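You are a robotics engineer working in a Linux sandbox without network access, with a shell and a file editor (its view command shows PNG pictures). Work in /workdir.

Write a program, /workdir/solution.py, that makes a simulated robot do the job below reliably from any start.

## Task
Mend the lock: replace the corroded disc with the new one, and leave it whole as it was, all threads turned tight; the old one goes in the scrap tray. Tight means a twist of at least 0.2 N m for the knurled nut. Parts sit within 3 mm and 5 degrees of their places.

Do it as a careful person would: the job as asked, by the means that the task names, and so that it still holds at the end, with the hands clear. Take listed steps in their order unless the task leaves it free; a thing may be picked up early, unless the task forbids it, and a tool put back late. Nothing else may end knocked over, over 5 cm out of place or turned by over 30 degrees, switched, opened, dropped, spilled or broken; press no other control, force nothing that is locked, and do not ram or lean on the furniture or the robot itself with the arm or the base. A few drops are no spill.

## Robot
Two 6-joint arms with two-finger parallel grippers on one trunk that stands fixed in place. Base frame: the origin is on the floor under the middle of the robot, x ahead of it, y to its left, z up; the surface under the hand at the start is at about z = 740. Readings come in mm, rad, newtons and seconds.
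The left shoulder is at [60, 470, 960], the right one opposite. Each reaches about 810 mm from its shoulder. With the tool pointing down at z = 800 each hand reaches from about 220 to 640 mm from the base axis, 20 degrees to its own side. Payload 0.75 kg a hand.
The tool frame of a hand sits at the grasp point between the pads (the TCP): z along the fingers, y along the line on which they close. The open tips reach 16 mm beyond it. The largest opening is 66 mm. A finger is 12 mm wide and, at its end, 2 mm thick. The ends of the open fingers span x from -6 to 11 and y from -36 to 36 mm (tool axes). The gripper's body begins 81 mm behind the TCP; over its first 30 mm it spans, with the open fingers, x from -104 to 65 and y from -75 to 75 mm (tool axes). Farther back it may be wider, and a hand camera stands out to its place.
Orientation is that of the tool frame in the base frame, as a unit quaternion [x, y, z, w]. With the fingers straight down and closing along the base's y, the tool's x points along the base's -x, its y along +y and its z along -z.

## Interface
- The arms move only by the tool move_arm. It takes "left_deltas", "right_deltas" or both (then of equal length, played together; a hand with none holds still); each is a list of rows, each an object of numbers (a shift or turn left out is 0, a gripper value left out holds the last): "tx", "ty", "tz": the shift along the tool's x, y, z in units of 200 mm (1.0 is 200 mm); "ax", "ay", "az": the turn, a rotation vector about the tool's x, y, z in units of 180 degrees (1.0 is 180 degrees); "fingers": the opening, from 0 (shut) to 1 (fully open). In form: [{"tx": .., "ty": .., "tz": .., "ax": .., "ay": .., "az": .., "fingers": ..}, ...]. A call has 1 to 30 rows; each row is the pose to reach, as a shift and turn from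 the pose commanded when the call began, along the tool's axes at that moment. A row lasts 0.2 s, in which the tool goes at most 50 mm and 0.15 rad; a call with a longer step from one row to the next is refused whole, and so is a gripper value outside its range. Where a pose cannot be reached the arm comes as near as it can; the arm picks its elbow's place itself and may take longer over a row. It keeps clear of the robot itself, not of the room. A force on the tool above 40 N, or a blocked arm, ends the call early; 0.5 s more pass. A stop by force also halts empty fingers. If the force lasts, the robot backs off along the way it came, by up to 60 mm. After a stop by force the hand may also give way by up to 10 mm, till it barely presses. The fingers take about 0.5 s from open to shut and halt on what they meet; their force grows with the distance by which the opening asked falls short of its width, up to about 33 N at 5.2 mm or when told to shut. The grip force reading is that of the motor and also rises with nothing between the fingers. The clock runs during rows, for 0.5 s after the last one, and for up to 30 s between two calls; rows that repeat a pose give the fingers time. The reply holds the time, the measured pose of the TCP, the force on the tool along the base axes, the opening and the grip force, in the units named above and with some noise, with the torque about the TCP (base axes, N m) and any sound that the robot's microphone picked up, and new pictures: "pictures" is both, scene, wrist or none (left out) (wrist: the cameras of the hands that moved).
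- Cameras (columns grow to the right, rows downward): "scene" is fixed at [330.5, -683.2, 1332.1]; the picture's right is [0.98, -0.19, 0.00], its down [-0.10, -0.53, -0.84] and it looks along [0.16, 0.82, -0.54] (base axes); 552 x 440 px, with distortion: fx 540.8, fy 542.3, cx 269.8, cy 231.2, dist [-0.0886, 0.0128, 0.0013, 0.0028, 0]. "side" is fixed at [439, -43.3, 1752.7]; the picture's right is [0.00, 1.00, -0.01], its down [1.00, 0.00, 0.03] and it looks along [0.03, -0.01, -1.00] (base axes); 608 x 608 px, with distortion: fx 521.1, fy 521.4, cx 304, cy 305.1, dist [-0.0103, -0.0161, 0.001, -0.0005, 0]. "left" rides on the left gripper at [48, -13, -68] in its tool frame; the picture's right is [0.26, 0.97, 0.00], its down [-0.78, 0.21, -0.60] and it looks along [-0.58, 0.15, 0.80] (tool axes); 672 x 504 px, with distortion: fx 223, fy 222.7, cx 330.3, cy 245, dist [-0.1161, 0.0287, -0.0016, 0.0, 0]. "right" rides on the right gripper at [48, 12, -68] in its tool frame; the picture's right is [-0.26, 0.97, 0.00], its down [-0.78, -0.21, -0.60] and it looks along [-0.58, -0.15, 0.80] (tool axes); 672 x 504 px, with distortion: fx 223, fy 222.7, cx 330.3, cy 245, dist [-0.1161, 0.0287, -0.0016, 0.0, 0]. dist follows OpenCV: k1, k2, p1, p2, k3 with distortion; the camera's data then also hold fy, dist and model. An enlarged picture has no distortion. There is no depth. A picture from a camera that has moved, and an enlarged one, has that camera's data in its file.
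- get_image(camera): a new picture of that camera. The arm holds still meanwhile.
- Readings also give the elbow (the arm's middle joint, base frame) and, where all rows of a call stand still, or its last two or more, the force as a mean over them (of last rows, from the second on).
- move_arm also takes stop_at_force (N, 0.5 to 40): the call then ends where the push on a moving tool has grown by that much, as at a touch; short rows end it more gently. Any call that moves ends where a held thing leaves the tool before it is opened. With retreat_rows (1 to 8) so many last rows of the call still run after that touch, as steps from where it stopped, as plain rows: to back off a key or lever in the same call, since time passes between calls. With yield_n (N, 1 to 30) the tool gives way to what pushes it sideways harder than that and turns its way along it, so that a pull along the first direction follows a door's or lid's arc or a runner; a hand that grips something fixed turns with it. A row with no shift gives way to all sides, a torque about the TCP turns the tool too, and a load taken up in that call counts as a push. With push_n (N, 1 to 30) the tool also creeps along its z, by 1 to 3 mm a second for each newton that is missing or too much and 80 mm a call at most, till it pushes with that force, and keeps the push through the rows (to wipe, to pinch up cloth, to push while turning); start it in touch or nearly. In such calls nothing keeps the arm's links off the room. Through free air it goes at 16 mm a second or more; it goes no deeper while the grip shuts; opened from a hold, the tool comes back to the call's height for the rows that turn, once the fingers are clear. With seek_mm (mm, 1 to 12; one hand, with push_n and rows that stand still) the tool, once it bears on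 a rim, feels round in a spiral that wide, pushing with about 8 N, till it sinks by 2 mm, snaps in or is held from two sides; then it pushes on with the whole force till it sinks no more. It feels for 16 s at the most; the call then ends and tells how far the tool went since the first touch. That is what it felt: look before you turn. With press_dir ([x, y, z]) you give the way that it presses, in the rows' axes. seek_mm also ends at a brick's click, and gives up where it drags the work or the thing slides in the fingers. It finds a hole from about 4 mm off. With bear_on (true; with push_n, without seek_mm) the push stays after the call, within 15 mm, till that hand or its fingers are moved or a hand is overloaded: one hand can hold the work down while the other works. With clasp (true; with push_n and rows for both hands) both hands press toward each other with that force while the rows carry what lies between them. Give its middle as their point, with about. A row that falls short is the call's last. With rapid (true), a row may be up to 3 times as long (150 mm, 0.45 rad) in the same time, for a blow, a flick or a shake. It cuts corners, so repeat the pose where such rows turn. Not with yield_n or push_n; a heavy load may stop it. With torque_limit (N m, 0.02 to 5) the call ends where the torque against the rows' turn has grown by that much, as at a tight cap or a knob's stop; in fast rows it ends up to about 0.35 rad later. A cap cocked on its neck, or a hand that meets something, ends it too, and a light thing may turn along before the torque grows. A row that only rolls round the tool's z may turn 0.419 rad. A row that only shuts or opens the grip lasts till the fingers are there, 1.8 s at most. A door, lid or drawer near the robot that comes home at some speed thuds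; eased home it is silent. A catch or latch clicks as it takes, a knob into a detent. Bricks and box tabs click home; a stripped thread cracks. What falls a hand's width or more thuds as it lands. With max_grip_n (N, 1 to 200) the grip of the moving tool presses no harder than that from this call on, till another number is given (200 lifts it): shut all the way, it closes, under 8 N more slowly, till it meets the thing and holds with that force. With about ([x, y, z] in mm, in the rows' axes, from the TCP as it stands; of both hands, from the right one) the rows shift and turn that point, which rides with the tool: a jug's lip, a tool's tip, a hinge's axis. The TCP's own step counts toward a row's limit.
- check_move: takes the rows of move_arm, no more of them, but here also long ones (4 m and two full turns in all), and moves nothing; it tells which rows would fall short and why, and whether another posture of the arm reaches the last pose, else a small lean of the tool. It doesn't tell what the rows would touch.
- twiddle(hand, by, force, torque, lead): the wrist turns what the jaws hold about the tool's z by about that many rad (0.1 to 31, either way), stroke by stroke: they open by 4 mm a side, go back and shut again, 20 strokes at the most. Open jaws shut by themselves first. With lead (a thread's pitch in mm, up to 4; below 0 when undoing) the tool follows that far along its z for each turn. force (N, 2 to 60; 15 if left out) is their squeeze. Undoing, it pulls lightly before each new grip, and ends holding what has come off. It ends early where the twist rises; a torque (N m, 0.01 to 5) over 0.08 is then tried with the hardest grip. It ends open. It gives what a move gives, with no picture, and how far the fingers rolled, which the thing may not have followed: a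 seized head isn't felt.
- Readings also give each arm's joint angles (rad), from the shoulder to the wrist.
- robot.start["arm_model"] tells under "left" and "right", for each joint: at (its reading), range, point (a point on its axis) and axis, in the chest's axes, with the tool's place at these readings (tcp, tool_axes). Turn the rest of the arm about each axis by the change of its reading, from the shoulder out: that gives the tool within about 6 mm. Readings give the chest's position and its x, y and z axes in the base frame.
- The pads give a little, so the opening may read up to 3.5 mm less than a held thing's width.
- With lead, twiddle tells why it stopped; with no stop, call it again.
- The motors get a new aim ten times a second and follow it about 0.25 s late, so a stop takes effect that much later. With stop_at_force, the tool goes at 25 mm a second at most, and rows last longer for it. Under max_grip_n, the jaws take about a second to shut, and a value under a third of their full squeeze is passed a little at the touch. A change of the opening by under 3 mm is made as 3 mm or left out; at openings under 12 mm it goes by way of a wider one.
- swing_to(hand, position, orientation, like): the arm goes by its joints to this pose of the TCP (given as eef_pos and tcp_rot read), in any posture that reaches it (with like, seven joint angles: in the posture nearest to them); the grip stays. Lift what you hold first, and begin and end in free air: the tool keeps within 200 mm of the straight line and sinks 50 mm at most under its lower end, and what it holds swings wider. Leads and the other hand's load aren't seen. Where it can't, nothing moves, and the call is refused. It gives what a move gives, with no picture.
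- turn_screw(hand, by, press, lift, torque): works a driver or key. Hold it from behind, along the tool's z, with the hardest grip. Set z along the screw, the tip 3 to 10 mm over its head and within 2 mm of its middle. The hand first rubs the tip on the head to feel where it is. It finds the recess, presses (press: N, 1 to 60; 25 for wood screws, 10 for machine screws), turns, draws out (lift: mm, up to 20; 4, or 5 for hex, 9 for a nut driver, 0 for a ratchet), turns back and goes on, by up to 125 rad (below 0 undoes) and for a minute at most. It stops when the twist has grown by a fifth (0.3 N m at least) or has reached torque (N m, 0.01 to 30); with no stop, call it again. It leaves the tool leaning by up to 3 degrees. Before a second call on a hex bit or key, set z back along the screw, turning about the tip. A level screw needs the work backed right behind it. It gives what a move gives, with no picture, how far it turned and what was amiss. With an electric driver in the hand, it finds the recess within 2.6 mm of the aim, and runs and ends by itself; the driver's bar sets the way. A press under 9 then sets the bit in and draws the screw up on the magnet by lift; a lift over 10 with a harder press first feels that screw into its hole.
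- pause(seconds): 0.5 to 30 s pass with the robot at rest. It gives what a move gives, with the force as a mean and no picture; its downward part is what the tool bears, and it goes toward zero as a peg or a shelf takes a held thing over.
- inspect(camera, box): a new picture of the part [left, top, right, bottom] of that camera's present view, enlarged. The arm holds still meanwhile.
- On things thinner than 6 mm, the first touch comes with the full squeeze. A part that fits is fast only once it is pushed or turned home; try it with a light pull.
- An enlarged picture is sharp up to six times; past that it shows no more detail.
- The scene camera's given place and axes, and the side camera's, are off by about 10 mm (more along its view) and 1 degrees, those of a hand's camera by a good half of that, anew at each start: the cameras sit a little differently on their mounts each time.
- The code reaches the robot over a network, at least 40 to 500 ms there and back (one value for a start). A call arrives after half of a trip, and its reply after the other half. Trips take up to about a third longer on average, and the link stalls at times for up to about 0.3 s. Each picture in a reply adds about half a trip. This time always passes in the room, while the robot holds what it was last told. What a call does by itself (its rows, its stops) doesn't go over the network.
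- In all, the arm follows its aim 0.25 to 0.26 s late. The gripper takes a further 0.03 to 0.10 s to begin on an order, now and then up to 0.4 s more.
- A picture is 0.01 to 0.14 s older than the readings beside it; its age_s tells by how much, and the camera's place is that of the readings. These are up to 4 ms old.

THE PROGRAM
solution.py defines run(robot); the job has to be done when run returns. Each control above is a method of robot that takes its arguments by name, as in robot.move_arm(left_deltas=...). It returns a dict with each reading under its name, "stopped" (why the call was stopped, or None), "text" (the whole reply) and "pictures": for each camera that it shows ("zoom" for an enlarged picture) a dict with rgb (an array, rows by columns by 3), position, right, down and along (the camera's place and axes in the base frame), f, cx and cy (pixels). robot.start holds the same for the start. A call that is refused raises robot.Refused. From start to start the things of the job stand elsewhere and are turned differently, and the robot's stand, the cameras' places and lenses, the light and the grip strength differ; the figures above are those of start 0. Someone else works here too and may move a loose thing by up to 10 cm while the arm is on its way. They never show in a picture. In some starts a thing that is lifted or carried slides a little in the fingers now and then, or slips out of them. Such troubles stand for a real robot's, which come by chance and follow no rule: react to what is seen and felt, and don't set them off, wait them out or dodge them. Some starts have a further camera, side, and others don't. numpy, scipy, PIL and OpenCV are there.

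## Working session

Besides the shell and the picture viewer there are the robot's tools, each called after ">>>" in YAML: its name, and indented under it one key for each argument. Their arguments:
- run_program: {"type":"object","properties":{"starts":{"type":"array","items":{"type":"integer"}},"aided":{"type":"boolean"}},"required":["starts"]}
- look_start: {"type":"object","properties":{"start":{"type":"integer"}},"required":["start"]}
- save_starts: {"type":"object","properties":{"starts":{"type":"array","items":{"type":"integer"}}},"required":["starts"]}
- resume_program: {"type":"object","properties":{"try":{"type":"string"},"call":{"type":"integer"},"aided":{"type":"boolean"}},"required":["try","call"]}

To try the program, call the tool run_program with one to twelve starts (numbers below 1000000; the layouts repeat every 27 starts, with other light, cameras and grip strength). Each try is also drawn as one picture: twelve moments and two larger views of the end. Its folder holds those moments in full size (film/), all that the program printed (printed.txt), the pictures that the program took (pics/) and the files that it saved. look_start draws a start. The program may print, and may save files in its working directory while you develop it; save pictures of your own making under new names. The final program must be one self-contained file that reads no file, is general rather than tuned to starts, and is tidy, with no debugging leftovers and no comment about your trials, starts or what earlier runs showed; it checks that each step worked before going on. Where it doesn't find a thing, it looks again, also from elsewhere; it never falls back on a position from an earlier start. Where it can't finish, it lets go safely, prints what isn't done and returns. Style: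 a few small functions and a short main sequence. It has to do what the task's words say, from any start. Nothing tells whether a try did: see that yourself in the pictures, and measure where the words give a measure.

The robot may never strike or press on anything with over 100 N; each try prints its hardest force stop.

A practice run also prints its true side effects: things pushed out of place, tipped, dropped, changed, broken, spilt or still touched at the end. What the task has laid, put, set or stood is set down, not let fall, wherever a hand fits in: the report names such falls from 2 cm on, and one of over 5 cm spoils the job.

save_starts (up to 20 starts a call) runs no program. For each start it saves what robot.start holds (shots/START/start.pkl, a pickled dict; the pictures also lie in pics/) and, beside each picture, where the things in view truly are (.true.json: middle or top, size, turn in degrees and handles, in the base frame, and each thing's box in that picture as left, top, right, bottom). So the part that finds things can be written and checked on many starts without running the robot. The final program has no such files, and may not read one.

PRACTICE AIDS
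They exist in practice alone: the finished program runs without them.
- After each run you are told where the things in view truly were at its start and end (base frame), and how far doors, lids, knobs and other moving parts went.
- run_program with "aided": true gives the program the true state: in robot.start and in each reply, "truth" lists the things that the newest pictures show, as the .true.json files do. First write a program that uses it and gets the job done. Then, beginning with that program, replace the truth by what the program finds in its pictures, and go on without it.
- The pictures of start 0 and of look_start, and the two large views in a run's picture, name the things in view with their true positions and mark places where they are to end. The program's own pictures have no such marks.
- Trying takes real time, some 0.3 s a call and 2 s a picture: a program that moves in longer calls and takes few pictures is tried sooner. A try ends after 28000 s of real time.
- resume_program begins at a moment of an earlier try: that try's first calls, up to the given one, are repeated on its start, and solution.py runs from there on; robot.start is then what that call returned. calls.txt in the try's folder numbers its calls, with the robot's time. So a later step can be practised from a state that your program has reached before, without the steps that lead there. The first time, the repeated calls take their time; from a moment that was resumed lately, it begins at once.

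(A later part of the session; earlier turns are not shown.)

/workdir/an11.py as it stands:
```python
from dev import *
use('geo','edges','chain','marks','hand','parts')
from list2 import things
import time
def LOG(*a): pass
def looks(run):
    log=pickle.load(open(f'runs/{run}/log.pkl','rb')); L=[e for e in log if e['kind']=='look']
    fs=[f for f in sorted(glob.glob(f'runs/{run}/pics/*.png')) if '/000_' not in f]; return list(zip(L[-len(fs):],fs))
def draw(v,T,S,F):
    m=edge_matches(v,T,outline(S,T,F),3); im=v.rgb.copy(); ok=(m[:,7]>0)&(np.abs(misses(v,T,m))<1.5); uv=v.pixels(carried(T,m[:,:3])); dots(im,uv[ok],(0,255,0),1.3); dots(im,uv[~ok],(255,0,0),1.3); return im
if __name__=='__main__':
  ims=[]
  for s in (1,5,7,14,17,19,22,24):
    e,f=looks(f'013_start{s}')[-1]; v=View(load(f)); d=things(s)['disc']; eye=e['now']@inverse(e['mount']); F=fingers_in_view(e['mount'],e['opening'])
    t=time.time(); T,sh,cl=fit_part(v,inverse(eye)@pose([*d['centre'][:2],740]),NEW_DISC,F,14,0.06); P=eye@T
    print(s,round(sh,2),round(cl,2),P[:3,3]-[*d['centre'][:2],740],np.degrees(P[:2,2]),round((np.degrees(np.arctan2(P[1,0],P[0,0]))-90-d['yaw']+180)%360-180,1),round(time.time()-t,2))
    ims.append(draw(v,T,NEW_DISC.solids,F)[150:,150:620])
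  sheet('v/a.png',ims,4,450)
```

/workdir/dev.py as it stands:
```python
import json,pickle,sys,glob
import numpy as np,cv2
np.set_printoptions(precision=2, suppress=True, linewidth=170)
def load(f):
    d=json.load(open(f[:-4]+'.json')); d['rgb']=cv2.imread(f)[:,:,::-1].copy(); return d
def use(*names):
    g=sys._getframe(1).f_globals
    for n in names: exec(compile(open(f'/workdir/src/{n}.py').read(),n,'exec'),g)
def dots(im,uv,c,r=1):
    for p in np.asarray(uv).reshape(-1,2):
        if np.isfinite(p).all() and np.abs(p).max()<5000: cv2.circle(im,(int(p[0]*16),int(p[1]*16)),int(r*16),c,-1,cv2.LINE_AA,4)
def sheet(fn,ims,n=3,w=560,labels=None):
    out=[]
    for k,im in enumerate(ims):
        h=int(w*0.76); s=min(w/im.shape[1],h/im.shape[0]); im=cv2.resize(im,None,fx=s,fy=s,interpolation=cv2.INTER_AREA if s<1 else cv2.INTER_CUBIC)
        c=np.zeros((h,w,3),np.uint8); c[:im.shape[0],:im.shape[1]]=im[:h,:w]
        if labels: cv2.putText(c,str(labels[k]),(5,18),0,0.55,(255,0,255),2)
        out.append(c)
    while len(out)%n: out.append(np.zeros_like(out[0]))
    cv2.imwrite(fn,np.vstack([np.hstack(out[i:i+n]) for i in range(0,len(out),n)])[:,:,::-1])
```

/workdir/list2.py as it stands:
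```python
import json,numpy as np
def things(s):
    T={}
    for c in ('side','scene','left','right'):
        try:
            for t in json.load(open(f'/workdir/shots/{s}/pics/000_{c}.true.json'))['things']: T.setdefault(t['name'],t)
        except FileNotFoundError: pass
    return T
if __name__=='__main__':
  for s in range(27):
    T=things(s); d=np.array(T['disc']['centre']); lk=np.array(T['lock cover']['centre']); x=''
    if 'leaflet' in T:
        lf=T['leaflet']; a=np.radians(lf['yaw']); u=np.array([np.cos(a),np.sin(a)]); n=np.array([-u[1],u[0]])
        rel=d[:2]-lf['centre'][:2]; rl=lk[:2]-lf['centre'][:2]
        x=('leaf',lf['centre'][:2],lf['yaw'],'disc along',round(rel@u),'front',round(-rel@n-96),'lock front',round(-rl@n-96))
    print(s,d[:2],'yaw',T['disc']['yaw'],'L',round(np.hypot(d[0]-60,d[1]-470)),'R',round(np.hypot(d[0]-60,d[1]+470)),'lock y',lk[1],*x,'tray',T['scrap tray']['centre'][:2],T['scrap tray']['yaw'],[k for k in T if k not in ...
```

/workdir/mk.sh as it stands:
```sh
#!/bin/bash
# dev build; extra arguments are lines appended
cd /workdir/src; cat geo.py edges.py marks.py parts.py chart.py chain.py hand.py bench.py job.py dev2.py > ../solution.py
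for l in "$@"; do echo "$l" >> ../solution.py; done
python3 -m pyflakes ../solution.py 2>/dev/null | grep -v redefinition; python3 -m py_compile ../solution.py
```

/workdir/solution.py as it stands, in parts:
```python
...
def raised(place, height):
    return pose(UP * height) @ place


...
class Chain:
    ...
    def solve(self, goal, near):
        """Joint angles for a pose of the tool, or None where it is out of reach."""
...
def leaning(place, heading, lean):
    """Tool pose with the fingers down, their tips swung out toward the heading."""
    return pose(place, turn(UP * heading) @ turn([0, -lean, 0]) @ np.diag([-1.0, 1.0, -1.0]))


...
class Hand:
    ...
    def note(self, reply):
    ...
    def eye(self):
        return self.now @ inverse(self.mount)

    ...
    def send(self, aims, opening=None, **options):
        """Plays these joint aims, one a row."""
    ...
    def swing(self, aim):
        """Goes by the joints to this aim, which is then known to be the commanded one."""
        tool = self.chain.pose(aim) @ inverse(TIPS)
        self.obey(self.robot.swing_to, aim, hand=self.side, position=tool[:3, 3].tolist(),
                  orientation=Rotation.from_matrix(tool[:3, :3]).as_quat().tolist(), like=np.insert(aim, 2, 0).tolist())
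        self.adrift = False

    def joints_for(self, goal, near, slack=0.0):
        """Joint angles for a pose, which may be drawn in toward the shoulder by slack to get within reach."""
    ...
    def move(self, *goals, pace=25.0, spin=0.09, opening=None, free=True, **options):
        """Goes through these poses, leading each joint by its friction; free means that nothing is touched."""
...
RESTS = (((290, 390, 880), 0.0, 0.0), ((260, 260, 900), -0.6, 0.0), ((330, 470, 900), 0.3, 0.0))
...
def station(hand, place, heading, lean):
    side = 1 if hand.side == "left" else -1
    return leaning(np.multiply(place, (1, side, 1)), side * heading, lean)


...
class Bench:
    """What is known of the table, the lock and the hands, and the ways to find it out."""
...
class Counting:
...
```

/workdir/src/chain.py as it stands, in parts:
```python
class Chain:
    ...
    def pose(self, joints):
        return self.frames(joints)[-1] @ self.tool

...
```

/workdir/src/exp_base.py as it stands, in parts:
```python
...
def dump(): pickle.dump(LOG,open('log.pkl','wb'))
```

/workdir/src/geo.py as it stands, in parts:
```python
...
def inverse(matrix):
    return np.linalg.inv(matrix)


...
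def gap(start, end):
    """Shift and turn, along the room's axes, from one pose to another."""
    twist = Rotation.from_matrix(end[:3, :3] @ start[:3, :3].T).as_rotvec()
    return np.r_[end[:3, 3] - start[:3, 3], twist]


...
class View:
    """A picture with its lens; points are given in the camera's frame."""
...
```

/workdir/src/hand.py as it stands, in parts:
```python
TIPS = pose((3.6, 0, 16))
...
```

```bash
cd /workdir; cat > an21.py <<'EOF'
from an11 import *
for run in ('022_start200','022_start201'):
    log=pickle.load(open(f'runs/{run}/log.pkl','rb'))
    st=pickle.load(open(f'runs/{run}/start.pkl','rb'))
    M={}
    for s in ('left','right'):
        r=pose(st[s+'_eef_pos'],Rotation.from_quat(st[s+'_tcp_rot']).as_matrix())@TIPS
        M[s]=inverse(View(st['pictures'][s]).read)@r
    for e,f in looks(run)[:45]:
        p=load(f); v=View(p); d=gap(e['read'],v.read@M[e['side']])
        print(e['call'],e['side'][0],d[:3],np.degrees(d[3:]),p.get('age_s'))
EOF
python3 an21.py
```

```text
2 l [-0.19  0.25 -0.34] [ 0.02 -0.11  0.14] 0.121
4 r [-0.13 -0.92  0.1 ] [-0.06 -0.07 -0.02] 0.095
6 l [ 0.21 -0.45  0.11] [0.1  0.07 0.04] 0.116
7 l [ 0.22 -0.55  0.22] [0.1  0.06 0.04] 0.089
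9 l [-1.1   0.62  0.11] [0.23 0.35 0.18] 0.097
12 r [ 0.45 -0.13  0.14] [-0.02  0.01  0.1 ] 0.095
13 r [ 0.45 -0.03  0.24] [-0.02  0.01  0.1 ] 0.098
14 r [0.46 0.09 0.25] [-0.01 -0.    0.11] 0.095
16 r [-0.3  -0.84 -0.19] [0.02 0.03 0.  ] 0.09
19 l [-0.05 -0.2  -0.03] [ 0.06 -0.04  0.06] 0.109
21 l [-0.01  0.35 -1.52] [ 0.17 -0.17  0.06] 0.114
22 l [ 0.05  0.34 -1.68] [ 0.17 -0.21  0.05] 0.094
24 l [-0.02 -0.33 -0.19] [ 0.01 -0.01  0.12] 0.088
26 l [ 1.54 -1.05  1.77] [-0.01 -0.35  0.1 ] 0.091
28 l [-0.11  0.38  0.17] [ 0.05 -0.05  0.02] 0.103
32 l [-0.03 -0.38  0.08] [0.09 0.04 0.14] 0.105
34 l [-0.36  0.   -0.13] [0.06 0.03 0.  ] 0.103
35 l [-0.46 -0.   -0.12] [ 0.06  0.03 -0.  ] 0.106
46 l [ 0.37 -0.58 -0.26] [0.14 0.04 0.12] 0.111
48 l [ 0.01 -0.74 -0.35] [0.02 0.06 0.04] 0.109
49 l [-0.33 -0.21 -0.99] [0.04 0.09 0.05] 0.102
51 l [-0.26 -0.34 -0.19] [ 0.16 -0.04  0.08] 0.117
55 l [ 0.05 -0.61  0.34] [0.06 0.01 0.04] 0.103
57 l [-0.02 -0.16  0.3 ] [ 0.14 -0.04  0.01] 0.105
58 l [ 0.   -0.2   0.34] [ 0.11 -0.06  0.  ] 0.108
70 l [-0.14 -0.69  0.08] [ 0.14 -0.02 -0.02] 0.111
72 l [-0.24 -0.31 -0.23] [0.16 0.   0.08] 0.093
73 l [-0.24 -0.32 -0.13] [0.15 0.   0.08] 0.112
75 l [ 0.14 -0.32  0.12] [ 0.   -0.04  0.06] 0.108
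77 l [ 0.17 -0.14  0.19] [ 0.09 -0.03  0.05] 0.096
79 l [-0.2  -0.25  0.73] [ 0.04 -0.01  0.09] 0.095
82 l [-0.01 -0.31  0.35] [ 0.11 -0.06  0.05] 0.112
84 l [-1.03 -0.68  0.23] [ 0.14  0.06 -0.03] 0.103
85 l [-1.13 -0.58  0.33] [ 0.14  0.07 -0.02] 0.096
96 r [1.25 0.11 0.12] [-0.07 -0.07 -0.06] 0.116
98 r [ 0.91 -0.46 -0.33] [-0.1  -0.01  0.06] 0.092
99 r [ 0.79 -0.58 -0.46] [-0.11  0.01  0.07] 0.115
101 r [ 1.1  -0.49 -0.46] [-0.12 -0.07  0.03] 0.1
159 r [ 1.87  0.79 -0.13] [-0.03 -0.14  0.07] 0.094
160 r [ 1.83  0.78 -0.13] [-0.04 -0.11  0.08] 0.107
171 r [ 2.31  0.81 -0.23] [-0.   -0.1   0.04] 0.092
172 r [ 2.3   0.8  -0.14] [-0.01 -0.09  0.04] 0.105
181 r [ 1.17 -0.06  0.15] [ 0.01 -0.05  0.04] 0.119
183 r [ 1.23 -0.36 -0.43] [-0.01 -0.07 -0.03] 0.111
184 r [ 1.11 -0.48 -0.65] [-0.03 -0.05 -0.03] 0.087
2 l [-0.51  0.34 -0.26] [ 0.02 -0.02  0.02] 0.09
4 r [-0.17 -0.31 -0.64] [ 0.03  0.02 -0.01] 0.098
6 l [-0.15 -0.55  0.24] [ 0.01 -0.02 -0.09] 0.075
7 l [-0.03 -0.66  0.36] [-0.   -0.03 -0.09] 0.09
8 l [-0.01 -0.79  0.48] [-0.01 -0.05 -0.1 ] 0.099
10 l [-0.39  0.56 -0.11] [0.04 0.03 0.05] 0.072
13 r [-0.15  0.7  -0.13] [-0.11 -0.01 -0.04] 0.097
14 r [-0.14  0.82 -0.01] [-0.1  -0.02 -0.03] 0.072
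15 r [-0.13  0.83 -0.01] [-0.1  -0.03 -0.02] 0.082
17 r [-1.19 -0.87 -0.37] [-0.19  0.19  0.01] 0.074
20 l [-0.18 -0.21  0.03] [ 0.02 -0.06 -0.06] 0.093
22 l [-0.75  0.06 -0.42] [ 0.07  0.01 -0.03] 0.081
23 l [-0.9   0.2  -0.65] [ 0.09  0.04 -0.02] 0.077
25 l [-0.42  0.03 -0.52] [-0.02 -0.07 -0.1 ] 0.075
29 l [-0.42  0.32  0.1 ] [0.   0.02 0.02] 0.1
31 l [-1.55  0.59 -0.1 ] [-0.02 -0.05 -0.14] 0.08
32 l [-1.66  0.58 -0.  ] [-0.02 -0.05 -0.14] 0.095
44 l [-0.25 -0.35  0.18] [ 0.03 -0.1   0.01] 0.079
46 l [-0.91  0.41 -0.39] [ 0.06  0.01 -0.  ] 0.078
47 l [-1.15  0.55 -0.73] [ 0.1   0.03 -0.01] 0.097
49 l [-0.69  0.16 -0.6 ] [ 0.04 -0.02  0.03] 0.096
53 l [-0.61 -0.23  1.32] [-0.03  0.05  0.  ] 0.089
55 l [-1.42  0.49 -0.28] [ 0.11  0.06 -0.08] 0.078
56 l [-1.42  0.48 -0.28] [ 0.11  0.06 -0.09] 0.1
70 r [-0.35 -0.54 -0.21] [ 0.05 -0.06 -0.1 ] 0.104
72 r [-0.34 -1.29 -0.45] [-0.11  0.03 -0.07] 0.091
73 r [-0.45 -1.29 -0.56] [-0.12  0.04 -0.06] 0.103
75 r [-0.36 -1.29 -0.81] [-0.03 -0.05  0.01] 0.098
77 r [ 0.14 -0.91 -0.29] [ 0.2  -0.13 -0.03] 0.078
79 r [-0.28 -1.14 -0.59] [-0.08 -0.13 -0.12] 0.104
83 r [ 0.05 -1.08 -0.24] [-0.04  0.05 -0.03] 0.103
85 r [-0.71 -1.36 -0.57] [-0.09 -0.06 -0.05] 0.08
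86 r [-0.81 -1.46 -0.57] [-0.09 -0.06 -0.05] 0.092
97 r [ 0.19 -0.69 -0.67] [-0.12  0.11 -0.02] 0.103
99 r [ 0.34 -0.57 -0.14] [ 0.17 -0.17 -0.08] 0.101
100 r [ 0.45 -0.57 -0.23] [ 0.18 -0.17 -0.09] 0.083
102 r [-0.68 -1.17 -1.5 ] [-0.02  0.1  -0.13] 0.073
104 r [-0.36 -1.04 -0.12] [-0.09  0.03 -0.07] 0.089
166 r [ 0.79 -2.04 -0.28] [ 0.    0.01 -0.04] 0.093
167 r [ 0.86 -2.05 -0.28] [-0.01  0.03 -0.04] 0.085
188 r [ 1.09 -2.3  -0.3 ] [-0.01 -0.04 -0.02] 0.082
189 r [ 1.07 -2.3  -0.3 ] [-0.01 -0.02 -0.02] 0.084
204 r [ 0.91 -2.23 -0.04] [ 0.01 -0.    0.19] 0.078
205 r [ 1.02 -2.22 -0.13] [ 0.01 -0.    0.18] 0.08
224 r [ 0.91 -2.32 -0.74] [ 0.04 -0.03 -0.08] 0.084
```

```bash
cd /workdir; cat > src/e16.py <<'EOF'


def run(robot):
    robot=Counting(robot); b=Bench(robot); R=[]
    h=b.hands[0]
    h.swing(h.joints_for(station(h,*RESTS[0]),h.joints)+h.lead.mean(0))
    P=leaning((467,60,880),np.radians(-45),0.2)
    def rec(tag): R.append((tag,robot.last['time'],h.aim.copy(),h.joints.copy(),h.read.copy(),h.force.copy()))
    def settle(tag,n=3):
        rec(tag)
        for k in range(n):
            h.note(robot.pause(seconds=0.5)); rec('.')
    h.move(P); settle('far')
    for tag,d,pace in (('down25',(0,0,-25),7),('down4',(0,0,-4),4),('down4',(0,0,-4),4),('x2',(2,0,0),4),('y2',(0,2,0),4),('up20',(0,0,20),8),('down12',(0,0,-12),8)):
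        P=pose(d)@P; h.move(P,pace=pace,free=False); settle(tag); R.append(('err',0,gap(P,h.now)))
    # staircases
    a=h.aim.copy(); st=np.array([1,4,3,2,2,2])*1e-3
    for way in (1,-1,1):
        for k in range(14 if way<0 else 8 if len(R)<60 else 14):
            a=a+way*st; h.send([a]*4); rec('st')
    pickle.dump(R,open('R.pkl','wb'))
EOF
./mk.sh; cat src/e16.py >> solution.py; python3 -m py_compile solution.py
```

```text
(no output)
```

>>> run_program:
  starts: [0,1,2]
  aided: true

```text
start 0: the program ran to its end; ended at 107 s after 69 calls; force stops 0; side effects: none; picture: runs/023_start0/film.png
truly, at the start (base frame, mm): disc middle [322.0, 194.0, 746.0], turned -169.0 degrees; lock cover middle [467.0, 22.0, 781.0], turned -90.0 degrees; knurled nut middle [467.0, -52.0, 797.0], turned -90.0 degrees; lock knob middle [467.0, 95.0, 799.0], turned -90.0 degrees; lock knob middle [467.0, 49.0, 799.0], turned -90.0 degrees; lock knob middle [467.0, 3.0, 799.0], turned -90.0 degrees; scrap top [553.0, 272.0, 744.0], turned -88.0 degrees; scrap tray middle [553.0, 272.0, 751.0], turned -88.0 degrees; leaflet middle [678.0, -100.0, 873.0], turned -75.0 degrees
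truly, at the end (base frame, mm): disc middle [322.0, 194.0, 746.0], turned -169.0 degrees; lock cover middle [467.0, 22.0, 781.0], turned -90.0 degrees; knurled nut middle [467.0, -52.0, 797.0], turned -90.0 degrees; lock knob middle [467.0, 95.0, 799.0], turned -90.0 degrees; lock knob middle [467.0, 49.0, 799.0], turned -90.0 degrees; lock knob middle [467.0, 3.0, 799.0], turned -90.0 degrees; scrap top [553.0, 272.0, 744.0], turned -88.0 degrees; scrap tray middle [553.0, 272.0, 751.0], turned -88.0 degrees; leaflet middle [678.0, -100.0, 873.0], turned -75.0 degrees

start 1: the program ran to its end; ended at 100 s after 69 calls; force stops 0; side effects: none; picture: runs/023_start1/film.png
truly, at the start (base frame, mm): disc middle [277.0, -110.0, 746.0], turned -108.0 degrees; lock cover middle [467.0, 72.0, 781.0], turned -90.0 degrees; knurled nut middle [467.0, -2.0, 797.0], turned -90.0 degrees; lock knob middle [467.0, 144.0, 799.0], turned -90.0 degrees; lock knob middle [467.0, 98.0, 799.0], turned -90.0 degrees; lock knob middle [467.0, 53.0, 799.0], turned -90.0 degrees; scrap top [411.0, 363.0, 744.0], turned -109.0 degrees; scrap tray middle [411.0, 363.0, 751.0], turned -109.0 degrees; leaflet middle [746.0, 110.0, 873.0], turned -87.0 degrees
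truly, at the end (base frame, mm): disc middle [277.0, -110.0, 746.0], turned -108.0 degrees; lock cover middle [467.0, 72.0, 781.0], turned -90.0 degrees; knurled nut middle [467.0, -2.0, 797.0], turned -90.0 degrees; lock knob middle [467.0, 144.0, 799.0], turned -90.0 degrees; lock knob middle [467.0, 98.0, 799.0], turned -90.0 degrees; lock knob middle [467.0, 53.0, 799.0], turned -90.0 degrees; scrap top [411.0, 363.0, 744.0], turned -109.0 degrees; leaflet middle [746.0, 110.0, 873.0], turned -87.0 degrees; scrap tray middle [411.0, 363.0, 751.0], turned -109.0 degrees

start 2: the program ran to its end; ended at 93 s after 69 calls; force stops 0; side effects: none; picture: runs/023_start2/film.png
truly, at the start (base frame, mm): disc middle [517.0, -255.0, 746.0], turned 178.0 degrees; lock cover middle [467.0, 23.0, 781.0], turned -90.0 degrees; knurled nut middle [467.0, -51.0, 797.0], turned -90.0 degrees; lock knob middle [467.0, 95.0, 799.0], turned -90.0 degrees; lock knob middle [467.0, 49.0, 799.0], turned -90.0 degrees; lock knob middle [467.0, 3.0, 799.0], turned -90.0 degrees; scrap top [387.0, 233.0, 744.0], turned -61.0 degrees; scrap tray middle [387.0, 233.0, 751.0], turned -61.0 degrees; leaflet middle [719.0, 52.0, 873.0], turned -108.0 degrees
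truly, at the end (base frame, mm): disc middle [517.0, -255.0, 746.0], turned 178.0 degrees; lock cover middle [467.0, 23.0, 781.0], turned -90.0 degrees; knurled nut middle [467.0, -51.0, 797.0], turned -90.0 degrees; lock knob middle [467.0, 95.0, 799.0], turned -90.0 degrees; lock knob middle [467.0, 49.0, 799.0], turned -90.0 degrees; lock knob middle [467.0, 3.0, 799.0], turned -90.0 degrees; scrap top [387.0, 233.0, 744.0], turned -61.0 degrees; scrap tray middle [387.0, 233.0, 751.0], turned -61.0 degrees; leaflet middle [719.0, 52.0, 873.0], turned -108.0 degrees
```

```bash
cd /workdir; cat > an22.py <<'EOF'
from dev import *
use('geo')
np.set_printoptions(precision=1)
for s in (0,1):
    R=pickle.load(open(f'runs/023_start{s}/R.pkl','rb')); q=None
    for r in R:
        if r[0]=='err': print('   err',r[2][:3]); continue
        tag,t,aim,j,read,F=r
        print(tag.ljust(6),t,'dq',None if q is None else np.round((j-q)*1e3).astype(int),'lead',np.round((aim-j)*1e3).astype(int),read[:3,3],F); q=j
EOF
python3 an22.py | sed 's/  */ /g'
```

```text
far 7.1 dq None lead [ 3 -4 -16 0 0 -7] [465.3 60. 881.2] [-6.4 6.9 -0.6]
. 8.4 dq [ 1 3 -5 0 2 1] lead [ 2 -7 -11 0 -2 -8] [465.3 59.1 881.1] [-5.5 5.9 0.2]
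. 9.7 dq [ 0 -1 1 -1 -2 -2] lead [ 1 -6 -12 1 0 -6] [465.4 58.9 881.2] [-5.2 4. 0.5]
. 10.9 dq [ 0 1 -1 0 1 0] lead [ 1 -7 -11 1 0 -6] [465.4 58.7 881.3] [-4.9 4.8 0.2]
down25 12.9 dq [ -4 21 56 -8 -84 -11] lead [-1 -2 -4 -1 2 4] [468.6 61.3 854. ] [ 1.6 -0.9 1.6]
. 14.3 dq [ 0 3 -3 -1 3 1] lead [-1 -5 -1 0 -1 3] [468.6 61.4 853.4] [ 1.7 -1.2 2.8]
. 15.6 dq [ 0 0 2 0 -2 0] lead [-1 -5 -3 0 1 3] [468.6 61.6 852.9] [ 0.9 -1.3 1.1]
. 16.9 dq [ 0 0 3 0 -3 0] lead [-1 -4 -6 0 3 3] [468.5 61.9 852.2] [-0.6 0.4 1.4]
 err [ 1.5 1.9 -2.8]
down4 18.1 dq [ 1 7 -7 8 5 8] lead [ 4 -7 -14 -1 1 8] [466.8 60. 850.4] [-5.7 6.3 0.3]
. 19.4 dq [ 1 1 -3 0 1 1] lead [ 3 -8 -11 -1 -1 7] [466.8 59.5 850.4] [-4. 5.9 -0.9]
. 20.6 dq [ 1 -1 1 -1 -2 1] lead [ 2 -7 -12 0 1 7] [466.8 59.3 850.8] [-4.8 5.3 -0.2]
. 22.0 dq [ 0 1 -1 0 1 -2] lead [ 2 -8 -11 0 1 8] [466.8 59.1 850.8] [-4.3 4.4 0.8]
 err [-0.2 -0.9 -0.2]
down4 23.4 dq [ 0 4 12 -3 -17 1] lead [ 0 -8 4 -4 -5 8] [467.2 59.8 845.2] [ 2.1 -1.2 3. ]
. 24.7 dq [ 1 3 -3 -1 3 1] lead [ -1 -10 7 -3 -9 6] [467.1 59.8 844.6] [ 1.5 -1.9 1.6]
. 26.0 dq [ 0 -1 3 0 -2 0] lead [ -1 -10 4 -3 -6 6] [466.9 60. 844.1] [ 1.4 -0.7 2.2]
. 27.4 dq [-1 1 1 1 1 -1] lead [ 0 -10 3 -4 -7 8] [466.8 60.5 843.5] [-0.1 -0.9 1.7]
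 err [-0.2 0.5 -3.5]
x2 28.8 dq [ -3 4 -18 3 10 4] lead [ -2 -8 -10 1 0 -4] [469.5 59.6 846.7] [-6.3 5.8 -0.1]
. 30.1 dq [ 1 2 -3 -2 3 2] lead [ -3 -10 -7 3 -2 -6] [469.7 59.5 846.8] [-5.5 5.2 -0.2]
. 31.4 dq [-1 0 -1 2 0 0] lead [ -2 -10 -6 1 -2 -6] [470. 59.4 846.9] [-5.3 5.5 0.6]
. 32.6 dq [0 0 0 0 0 0] lead [ -2 -10 -6 1 -2 -6] [470. 59.4 846.9] [-5.2 5. -0.4]
 err [ 1. -0.6 -0.1]
y2 33.9 dq [ -4 -7 18 0 -11 -12] lead [ -1 -54 7 -1 -9 -4] [469.9 62.6 845.3] [ 6.6 -6.5 -0.1]
. 35.3 dq [ 0 -2 3 -4 -1 -3] lead [ -1 -52 4 3 -8 -1] [470.3 63.4 845.8] [ 6.2 -5.1 -1.6]
. 36.6 dq [ 0 -1 2 4 -2 1] lead [ -1 -51 3 -1 -6 -2] [469.8 62.8 846. ] [ 6.6 -6.6 -1.4]
. 37.8 dq [ 0 -1 1 0 0 0] lead [ -1 -50 2 -1 -6 -2] [469.8 63. 846.2] [ 6.3 -5.8 -1.1]
 err [ 0.8 1. -0.8]
up20 39.6 dq [ 2 -20 -34 0 56 2] lead [ 3 -50 -16 0 1 9] [468.9 62.4 867.1] [ 0.4 0.8 -2.2]
. 40.9 dq [ 1 -2 3 -2 -4 3] lead [ 2 -47 -19 2 5 5] [469. 62. 867.8] [ 0.3 0.4 -3.1]
. 42.2 dq [ 1 -2 0 -1 0 -2] lead [ 1 -45 -19 3 6 7] [468.9 61.7 868.8] [ 0.7 0. -2.4]
. 43.5 dq [-1 1 -4 2 3 -1] lead [ 2 -46 -15 1 3 8] [469.3 61.4 869.6] [ 0. -0.8 -2.1]
 err [ 0.3 -0.6 2.6]
down12 45.1 dq [ -1 18 25 2 -41 6] lead [ 1 -7 1 0 0 3] [469.3 61.3 852.9] [ 1.9 -0.8 2.3]
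. 46.4 dq [ 1 1 0 -1 2 1] lead [ 0 -8 1 1 -2 2] [469. 61.5 852.3] [ 1.2 -1.3 2.2]
. 47.7 dq [ 0 0 2 0 -2 0] lead [ 0 -8 -1 2 0 1] [468.8 61.6 851.8] [ 0.7 -0.9 1.5]
. 49.0 dq [ 0 1 -1 1 2 0] lead [ 0 -9 0 1 -1 2] [468.5 61.7 851.4] [ 1.7 -0.8 1.7]
 err [-0.5 -0.3 -3.6]
st 50.6 dq [ 1 3 6 0 -3 4] lead [ 0 -8 -4 3 4 0] [467. 62.4 847.5] [-1.9 1.1 0.8]
st 52.3 dq [0 3 3 1 0 0] lead [ 1 -7 -4 4 6 3] [466.1 63.3 844.9] [0.3 0. 2. ]
st 53.9 dq [ 0 3 10 9 5 -3] lead [ 3 -6 -11 -2 2 7] [462. 65.4 839.6] [-3.5 3.4 0.5]
st 55.5 dq [ 2 4 4 -1 -3 6] lead [ 2 -6 -11 1 7 3] [460.8 65.5 836.3] [-2.7 2.7 0.9]
st 57.1 dq [ 0 4 -2 5 2 -1] lead [ 3 -6 -7 -2 7 6] [459.7 65.1 834.4] [-2.9 1.8 1.3]
st 58.7 dq [ 0 4 -1 1 5 0] lead [ 4 -6 -3 -1 4 8] [458.6 66. 832.4] [ 0.3 -0.4 1.2]
st 60.3 dq [2 4 3 0 4 2] lead [ 3 -6 -3 1 2 8] [456.1 66.6 829.1] [ 0.8 -2. 2. ]
st 61.8 dq [ 2 6 5 -1 0 11] lead [ 2 -8 -5 3 4 -1] [453.9 67.6 824.2] [-1.6 2.2 0.1]
st 63.4 dq [ 1 1 -1 -2 5 0] lead [ 0 -13 -7 4 -3 -3] [453.2 68.3 823.9] [-3.8 2.3 -0.1]
st 65.0 dq [ 0 1 -3 1 -1 -1] lead [ 0 -18 -7 1 -4 -4] [453.8 67.7 824.1] [-0.8 0.8 0.8]
st 66.6 dq [ 1 0 -6 -2 1 -8] lead [ -2 -22 -4 1 -7 2] [455.1 66.6 826.2] [-3.6 2.8 0.3]
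st 68.2 dq [ 0 1 -2 -4 -2 1] lead [ -2 -26 -5 2 -7 -1] [456.4 66.6 826.4] [-4. 2.9 -1.1]
st 69.8 dq [-2 0 -2 4 -1 -4] lead [ -1 -30 -6 -3 -9 0] [457.5 66.4 827.4] [-3.7 2.7 -0.4]
st 71.5 dq [-1 0 -3 -1 -6 0] lead [ -1 -34 -6 -4 -5 -2] [459.6 65.6 828.3] [-2.5 3.1 -0.5]
st 73.1 dq [-1 -1 -1 0 -2 -1] lead [ -1 -37 -8 -6 -5 -3] [460.7 65.4 829.4] [-2.5 1.4 -1.7]
st 74.7 dq [-1 -2 2 -4 -9 -7] lead [ -1 -39 -13 -5 2 1] [462.6 65. 830.3] [-1.3 1.2 -2. ]
st 76.2 dq [ 0 1 -5 -6 2 -1] lead [ -2 -44 -11 -1 -2 0] [464.1 65.1 831.3] [-0.6 1.1 -2.1]
st 77.8 dq [-1 1 -5 -1 2 0] lead [ -2 -49 -9 -3 -6 -2] [465. 64.8 832.2] [-0.7 0.5 -1.5]
st 79.5 dq [-1 -1 -2 -2 -2 -2] lead [ -2 -51 -10 -2 -5 -2] [466.6 64.7 833.6] [ 0.6 -0.7 -2.1]
st 81.0 dq [ 0 -2 -10 -5 0 4] lead [ -3 -54 -4 1 -8 -8] [469.5 63.3 837.7] [-1.3 0.8 -3.5]
st 82.6 dq [-2 -8 2 0 -7 -4] lead [ -3 -50 -9 -1 -3 -5] [471.6 62.8 841.7] [ 0.9 -0.4 -1.9]
st 84.2 dq [-1 -2 -5 -3 -1 -5] lead [ -3 -52 -7 0 -4 -3] [473.4 62.1 844.6] [ 3.2 -3.5 -1.4]
st 85.8 dq [-1 -3 3 5 -6 -4] lead [ -2 -44 -8 -3 4 4] [473.4 61.2 845.6] [ 6.2 -6.3 -0.8]
st 87.3 dq [ 0 -2 3 2 -2 1] lead [ 0 -39 -7 -3 8 5] [473.2 61.3 845.7] [ 5.1 -5.4 -1.5]
st 88.9 dq [ 1 0 3 -3 5 9] lead [ 0 -35 -7 2 5 -2] [472. 62.6 844.7] [ 2.4 -2.6 -0.5]
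st 90.5 dq [ 0 0 2 -1 2 3] lead [ 1 -31 -6 4 6 -2] [471.2 63.2 843.7] [ 5.1 -4. -0.1]
st 92.1 dq [ 0 0 0 4 3 -1] lead [ 2 -27 -3 3 5 1] [470.2 63. 843.5] [ 3.2 -4.4 0.3]
st 93.7 dq [ 0 -1 16 6 -6 -1] lead [ 2 -22 -15 -2 12 4] [466.9 64.4 839.4] [ 3. -2.8 0. ]
st 95.2 dq [1 0 1 0 6 3] lead [ 2 -18 -13 0 9 3] [465.6 64.9 839. ] [ 0.8 -1.2 0.2]
st 96.8 dq [2 0 0 0 6 3] lead [ 1 -14 -10 2 4 2] [463.7 64.9 838.7] [-1.9 1.8 -0.4]
st 98.4 dq [0 0 0 1 1 2] lead [ 2 -11 -7 4 5 2] [463.1 64.9 838.3] [ 2.3 -2.3 1.3]
st 100.0 dq [-1 1 3 7 2 4] lead [ 3 -8 -7 -1 6 0] [461.4 65.2 836.6] [0.1 0.9 1.1]
st 101.6 dq [ 3 -1 6 -1 0 1] lead [ 2 -3 -10 1 8 1] [459.3 65.3 835.3] [0.7 0.2 0.7]
st 103.4 dq [ 1 6 2 0 -1 1] lead [ 2 -5 -9 3 11 2] [458.2 65.5 831.4] [-1.5 2.1 0.5]
st 105.0 dq [ 1 5 -2 4 6 1] lead [ 2 -6 -3 1 7 3] [456.4 65.6 828.9] [0.5 0.1 1.5]
st 106.6 dq [ 0 5 5 4 8 -1] lead [ 3 -8 -5 -1 1 6] [453.2 67.8 824.3] [-1.2 1.4 0.4]
far 6.7 dq None lead [ 3 -8 -11 1 -2 0] [466.1 60.1 880.8] [-5.4 6. -0.9]
. 7.9 dq [-1 2 -4 2 1 -2] lead [ 4 -10 -7 -1 -3 2] [466.5 59.5 880.9] [-5.4 5.4 -1. ]
. 9.2 dq [ 1 0 -2 0 1 1] lead [ 3 -10 -5 -1 -4 1] [466.4 59.2 881.1] [-5.5 5.4 -1.2]
. 10.4 dq [ 0 1 -2 0 1 0] lead [ 3 -11 -4 -1 -5 1] [466.5 59. 881.1] [-4.5 3.9 -0.4]
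down25 12.3 dq [ 2 21 52 -10 -76 12] lead [ 2 -9 9 -1 -11 3] [467.1 59.7 854.6] [1.1 0.1 1.5]
. 13.5 dq [ 0 1 0 0 -1 0] lead [ 2 -10 8 -1 -10 3] [467.1 59.6 854. ] [0.7 0.1 1.4]
. 14.7 dq [0 1 0 1 1 0] lead [ 2 -11 9 -2 -11 3] [466.9 59.7 853.5] [0.1 0.2 1.9]
. 15.9 dq [ 1 -1 3 0 -2 1] lead [ 1 -10 6 -2 -9 3] [466.4 59.7 853.2] [0. 0.8 1.5]
 err [-0.6 -0.3 -1.8]
down4 17.0 dq [ 0 0 15 0 -15 0] lead [-5 -5 -4 6 -5 -8] [465.5 60.5 849. ] [-0.1 0.1 2.4]
. 18.2 dq [ 0 2 -2 1 2 -1] lead [-5 -7 -2 5 -7 -7] [465.4 60.6 848.6] [-0.8 -0.9 1.4]
. 19.4 dq [ 0 1 -1 0 0 0] lead [-5 -8 -1 5 -7 -7] [465.6 60.5 848.3] [-0.7 -0.2 1.9]
. 20.6 dq [ 0 0 1 0 -1 0] lead [-5 -8 -2 5 -6 -7] [465.6 60.6 848. ] [-0.3 0.2 1.3]
 err [-1.4 0.6 -3. ]
down4 21.7 dq [-1 2 -2 4 -7 -4] lead [ -3 -5 -13 1 -8 -3] [467.1 59.2 848.1] [-5.6 3.8 -0.4]
. 22.9 dq [-1 0 -1 2 0 -2] lead [ -2 -6 -12 -2 -8 -1] [467.5 59.1 848.2] [-3.7 4.3 0.9]
. 24.1 dq [ 0 0 -1 0 1 0] lead [ -2 -6 -11 -2 -9 -2] [467.5 58.9 848.3] [-3.8 3.4 0.6]
. 25.4 dq [ 0 -1 1 -1 -3 0] lead [ -2 -6 -12 -1 -6 -2] [467.7 58.8 848.3] [-3. 3.2 0.7]
 err [ 0.7 -1.2 1.3]
x2 26.5 dq [ 0 4 -6 -11 4 2] lead [ -5 -4 -17 3 7 -7] [469.5 60. 847.6] [-6.7 6.1 0.5]
. 27.7 dq [ 0 1 -1 0 0 0] lead [ -5 -5 -15 3 7 -7] [469.7 59.9 847.4] [-4.9 4.4 -0.3]
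. 28.9 dq [ 0 0 -1 0 0 0] lead [ -5 -6 -15 3 7 -7] [469.8 59.9 847.4] [-4.5 4.6 0.6]
. 30.1 dq [ 0 1 -1 0 0 0] lead [ -5 -6 -14 3 6 -7] [469.9 59.8 847.4] [-3.8 3. -0.1]
 err [ 0.9 -0.2 0.4]
y2 31.2 dq [-4 0 11 13 -1 -8] lead [ -3 -56 5 -2 2 -1] [467.6 62. 843.6] [ 6.1 -6. -0.6]
. 32.4 dq [ 0 -3 3 -1 2 0] lead [ -3 -54 2 0 0 -2] [467.1 62.9 844. ] [ 4.9 -4.5 -1.2]
. 33.6 dq [ 0 -2 4 -1 -3 1] lead [ -3 -52 -1 0 3 -2] [467.1 63. 844.2] [ 4.3 -4.3 -1.9]
. 34.8 dq [ 0 -1 0 0 1 0] lead [ -3 -51 -2 0 2 -2] [467.1 63.1 844.5] [ 3.7 -4.7 -1.4]
 err [-1.9 1.1 -2.5]
up20 36.6 dq [ -1 -13 -46 -4 54 -2] lead [ -3 -58 -6 -3 0 2] [470. 61.8 865.1] [ 0.1 -0.4 -2.7]
. 37.8 dq [ 0 -2 1 -1 0 0] lead [ -3 -56 -7 -2 0 2] [470.2 61.9 866.1] [-0.2 -0.5 -3. ]
. 39.0 dq [ 0 -1 1 1 -2 -1] lead [ -2 -55 -8 -4 2 3] [470.4 61.6 866.6] [ 0.5 -1. -2.4]
. 40.2 dq [ 0 0 -4 0 4 2] lead [ -2 -55 -4 -3 -1 1] [470.7 61.5 867.6] [-0.3 -0.6 -3.1]
 err [ 1.7 -0.5 0.6]
down12 41.7 dq [ -1 4 40 -2 -46 8] lead [ 3 -3 -5 6 2 0] [469.8 63.4 853.9] [0.3 0.1 1.8]
. 42.9 dq [0 1 0 1 1 0] lead [ 3 -4 -5 5 1 -1] [469.6 63.6 853.3] [ 1.5 -1.4 1.6]
. 44.1 dq [ 0 0 2 0 -2 0] lead [ 3 -4 -8 5 2 -1] [469.3 63.6 852.9] [ 0.2 -1.1 2. ]
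. 45.3 dq [ 0 2 -2 1 2 -2] lead [ 2 -6 -5 4 0 1] [469.1 63.4 852.4] [-0.7 -0.3 1.5]
 err [ 0.1 1.4 -2.6]
st 46.8 dq [ 0 2 7 2 -5 0] lead [ 3 -3 -9 4 7 3] [467.9 63.9 849.4] [-1.4 0.5 0.4]
st 48.3 dq [0 8 0 7 7 0] lead [ 4 -8 -6 0 2 5] [465.6 64.8 844.4] [-2.4 2.8 0.4]
st 49.9 dq [ 3 5 3 -1 1 3] lead [ 3 -9 -6 3 4 4] [463.5 65. 840.4] [-3.8 3.7 0.7]
st 51.4 dq [ 1 2 9 2 0 -2] lead [ 3 -7 -11 3 6 9] [461. 66.4 836.7] [ 1.1 -1.5 1.8]
st 52.9 dq [ 3 3 -1 0 1 11] lead [ 2 -6 -8 4 7 -1] [459.6 65.5 835. ] [-0.7 1.1 1.6]
st 54.4 dq [0 4 7 5 0 0] lead [ 3 -6 -11 1 8 1] [457.2 66.8 830.7] [-3.7 3.7 0. ]
st 55.9 dq [ 1 11 -6 0 11 1] lead [ 3 -12 -2 3 -1 2] [455.6 67.8 826.5] [-4.2 4.5 -0.4]
st 57.4 dq [ 2 0 3 0 -2 2] lead [ 2 -8 -2 6 3 2] [454.7 67.3 826. ] [ 1. -0.8 0.7]
st 59.0 dq [ 0 0 -1 1 2 0] lead [ 1 -12 -4 3 -1 0] [454.2 67.2 826. ] [0.4 0. 1.4]
st 60.5 dq [ 1 1 -1 0 1 1] lead [ -1 -17 -6 1 -3 -3] [454.1 66.8 825.9] [-1.4 2.1 0. ]
st 62.0 dq [-1 0 -6 -2 1 -2] lead [ -1 -21 -2 1 -6 -3] [455.9 66.2 827.9] [-5.7 4.4 -0.7]
st 63.5 dq [ 0 -1 2 0 -7 0] lead [ -2 -24 -8 0 -1 -5] [456.8 65.7 828.1] [ 0. 0.4 -0.6]
st 65.1 dq [ 0 0 -4 -2 0 0] lead [ -3 -28 -7 0 -3 -7] [457.9 65.1 829.3] [-3. 2.6 -1.6]
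st 66.7 dq [-2 0 -5 -2 -1 -7] lead [ -2 -31 -5 -1 -5 -2] [459.9 64.9 830.9] [-4.2 2.5 -1. ]
st 68.2 dq [ 0 1 -3 -3 -4 0] lead [ -3 -36 -5 0 -3 -4] [461.5 64.3 831.4] [ 1.7 -0.9 -0.1]
st 69.7 dq [ 0 -2 -2 -1 -3 0] lead [ -4 -39 -6 -2 -2 -6] [462.6 63.5 833. ] [-1.6 0.8 -1.9]
st 71.2 dq [ -1 1 -14 -2 9 -1] lead [ -3 -44 5 -2 -13 -8] [464.7 62.8 836.4] [-0.3 -0.4 -1.7]
st 72.7 dq [ 0 -1 3 -3 -16 -7] lead [ -4 -47 -2 -1 1 -2] [467.1 61.5 836.7] [ 5.4 -5.8 -0.3]
st 74.2 dq [-3 -2 3 -4 -5 -3] lead [ -2 -48 -7 1 4 -1] [469.1 62.7 837.3] [ 7.5 -6.4 -0.4]
st 75.8 dq [-1 -1 0 1 3 -1] lead [ -3 -52 -10 -2 -1 -3] [468.9 63.2 837.6] [-0.9 0. -2.5]
st 77.3 dq [-2 -5 -1 -1 -2 -2] lead [ -2 -51 -13 -3 0 -3] [470.9 63.3 840.8] [ 3.1 -3.2 -2.9]
st 78.8 dq [-1 -7 0 -1 -1 1] lead [ -1 -48 -16 -4 -1 -5] [472.4 63.3 844.8] [ 2.5 -2.6 -2.2]
st 80.3 dq [ 0 0 -1 -1 -3 -7] lead [ 0 -43 -12 -1 4 4] [473.3 63. 845.3] [ 3.6 -3.1 -1.8]
st 81.8 dq [ 0 -1 4 0 3 0] lead [ 1 -39 -13 0 3 6] [471.9 64. 844.4] [ 1.4 -1.4 -1.2]
st 83.4 dq [ 1 0 3 -1 -1 12] lead [ 1 -35 -13 3 6 -5] [471.1 64. 843.5] [ 0.5 -0.2 -0.7]
st 84.9 dq [ 3 -1 3 6 1 2] lead [ -1 -30 -13 -1 6 -4] [468.1 62.7 842.7] [ 2.7 -2. -0.7]
st 86.4 dq [ 0 -2 3 -1 -3 0] lead [ 0 -24 -13 2 12 -2] [468.3 63. 842.8] [ 0.9 -1.2 -1.2]
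st 87.9 dq [ 1 0 0 0 7 -1] lead [ 0 -20 -10 3 7 0] [466.7 63.4 842.7] [-1. 0.6 -0.8]
st 89.4 dq [ 0 1 -2 6 4 1] lead [ 1 -17 -6 -1 5 1] [465.6 63. 842.4] [ 0.1 -0.6 1.2]
st 91.0 dq [ 1 0 4 -1 1 1] lead [ 1 -13 -6 2 6 2] [464.5 63.8 841.2] [-0.6 -0.8 1. ]
st 92.5 dq [ 0 2 4 1 3 -2] lead [ 2 -11 -7 2 5 6] [462.8 64.8 839. ] [ 1.7 -1.9 0.5]
st 94.0 dq [0 2 7 2 3 8] lead [ 3 -9 -11 2 4 0] [460.5 66.5 835.4] [-4.2 5.1 -0.1]
st 95.5 dq [ 2 2 -1 1 1 0] lead [ 2 -7 -6 3 5 2] [459.4 65.6 834.5] [-2.4 1.9 0.7]
st 97.0 dq [1 6 3 2 8 3] lead [ 2 -9 -6 3 -1 1] [456.4 67.1 830.2] [-4.7 4.6 0.3]
st 98.5 dq [ 1 1 1 1 0 -2] lead [ 2 -7 -4 4 2 5] [455.6 66.8 829.2] [-1.8 1.2 1.7]
st 100.0 dq [ 2 11 -2 2 8 8] lead [ 1 -13 1 4 -4 -1] [452.8 67.5 823.7] [-2.8 3.1 1.6]
```

```bash
cd /workdir; cat > src/e17.py <<'EOF'


def run(robot):
    robot=Counting(robot); b=Bench(robot); R=[]
    h=b.hands[0]
    h.swing(h.joints_for(station(h,*RESTS[0]),h.joints)+h.lead.mean(0))
    P=leaning((467,60,880),np.radians(-45),0.2)
    def rec(tag): R.append((tag,robot.last['time'],h.aim.copy(),h.joints.copy(),h.read.copy(),h.force.copy(),h.torque.copy(),np.array(robot.last['left_joint angles']),h.chain.pose(h.aim)))
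    h.move(raised(P,20)); h.move(P,pace=7); h.send([h.aim]*6); rec('start')
    k=int(abs(robot.start['left_eef_pos'][0]*10))%1
    for j,s,n in ((5,2,16),(4,2,16),(0,1,14)):
        for k in range(n):
            h.send([h.aim+np.eye(6)[j]*s*1e-3]*4); rec(f'j{j}')
    for k in range(20):
        h.send([h.chain.solve(raised(h.chain.pose(h.aim),-0.7),h.aim)]*4); rec('z')
    pickle.dump(R,open('R.pkl','wb'))
EOF
./mk.sh; cat src/e17.py >> solution.py; python3 -m py_compile solution.py
```

```text
(no output)
```

>>> run_program:
  starts: [0]
  aided: true

```text
start 0: the program ran to its end; ended at 117 s after 70 calls; force stops 0; side effects: none; picture: runs/024_start0/film.png
truly, at the start (base frame, mm): disc middle [322.0, 194.0, 746.0], turned -169.0 degrees; lock cover middle [467.0, 22.0, 781.0], turned -90.0 degrees; knurled nut middle [467.0, -52.0, 797.0], turned -90.0 degrees; lock knob middle [467.0, 95.0, 799.0], turned -90.0 degrees; lock knob middle [467.0, 49.0, 799.0], turned -90.0 degrees; lock knob middle [467.0, 3.0, 799.0], turned -90.0 degrees; scrap top [553.0, 272.0, 744.0], turned -88.0 degrees; scrap tray middle [553.0, 272.0, 751.0], turned -88.0 degrees; leaflet middle [678.0, -100.0, 873.0], turned -75.0 degrees
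truly, at the end (base frame, mm): disc middle [322.0, 194.0, 746.0], turned -169.0 degrees; lock cover middle [467.0, 22.0, 781.0], turned -90.0 degrees; knurled nut middle [467.0, -52.0, 797.0], turned -90.0 degrees; lock knob middle [467.0, 95.0, 799.0], turned -90.0 degrees; lock knob middle [467.0, 49.0, 799.0], turned -90.0 degrees; lock knob middle [467.0, 3.0, 799.0], turned -90.0 degrees; scrap top [553.0, 272.0, 744.0], turned -88.0 degrees; leaflet middle [678.0, -100.0, 873.0], turned -75.0 degrees; scrap tray middle [553.0, 272.0, 751.0], turned -88.0 degrees
```

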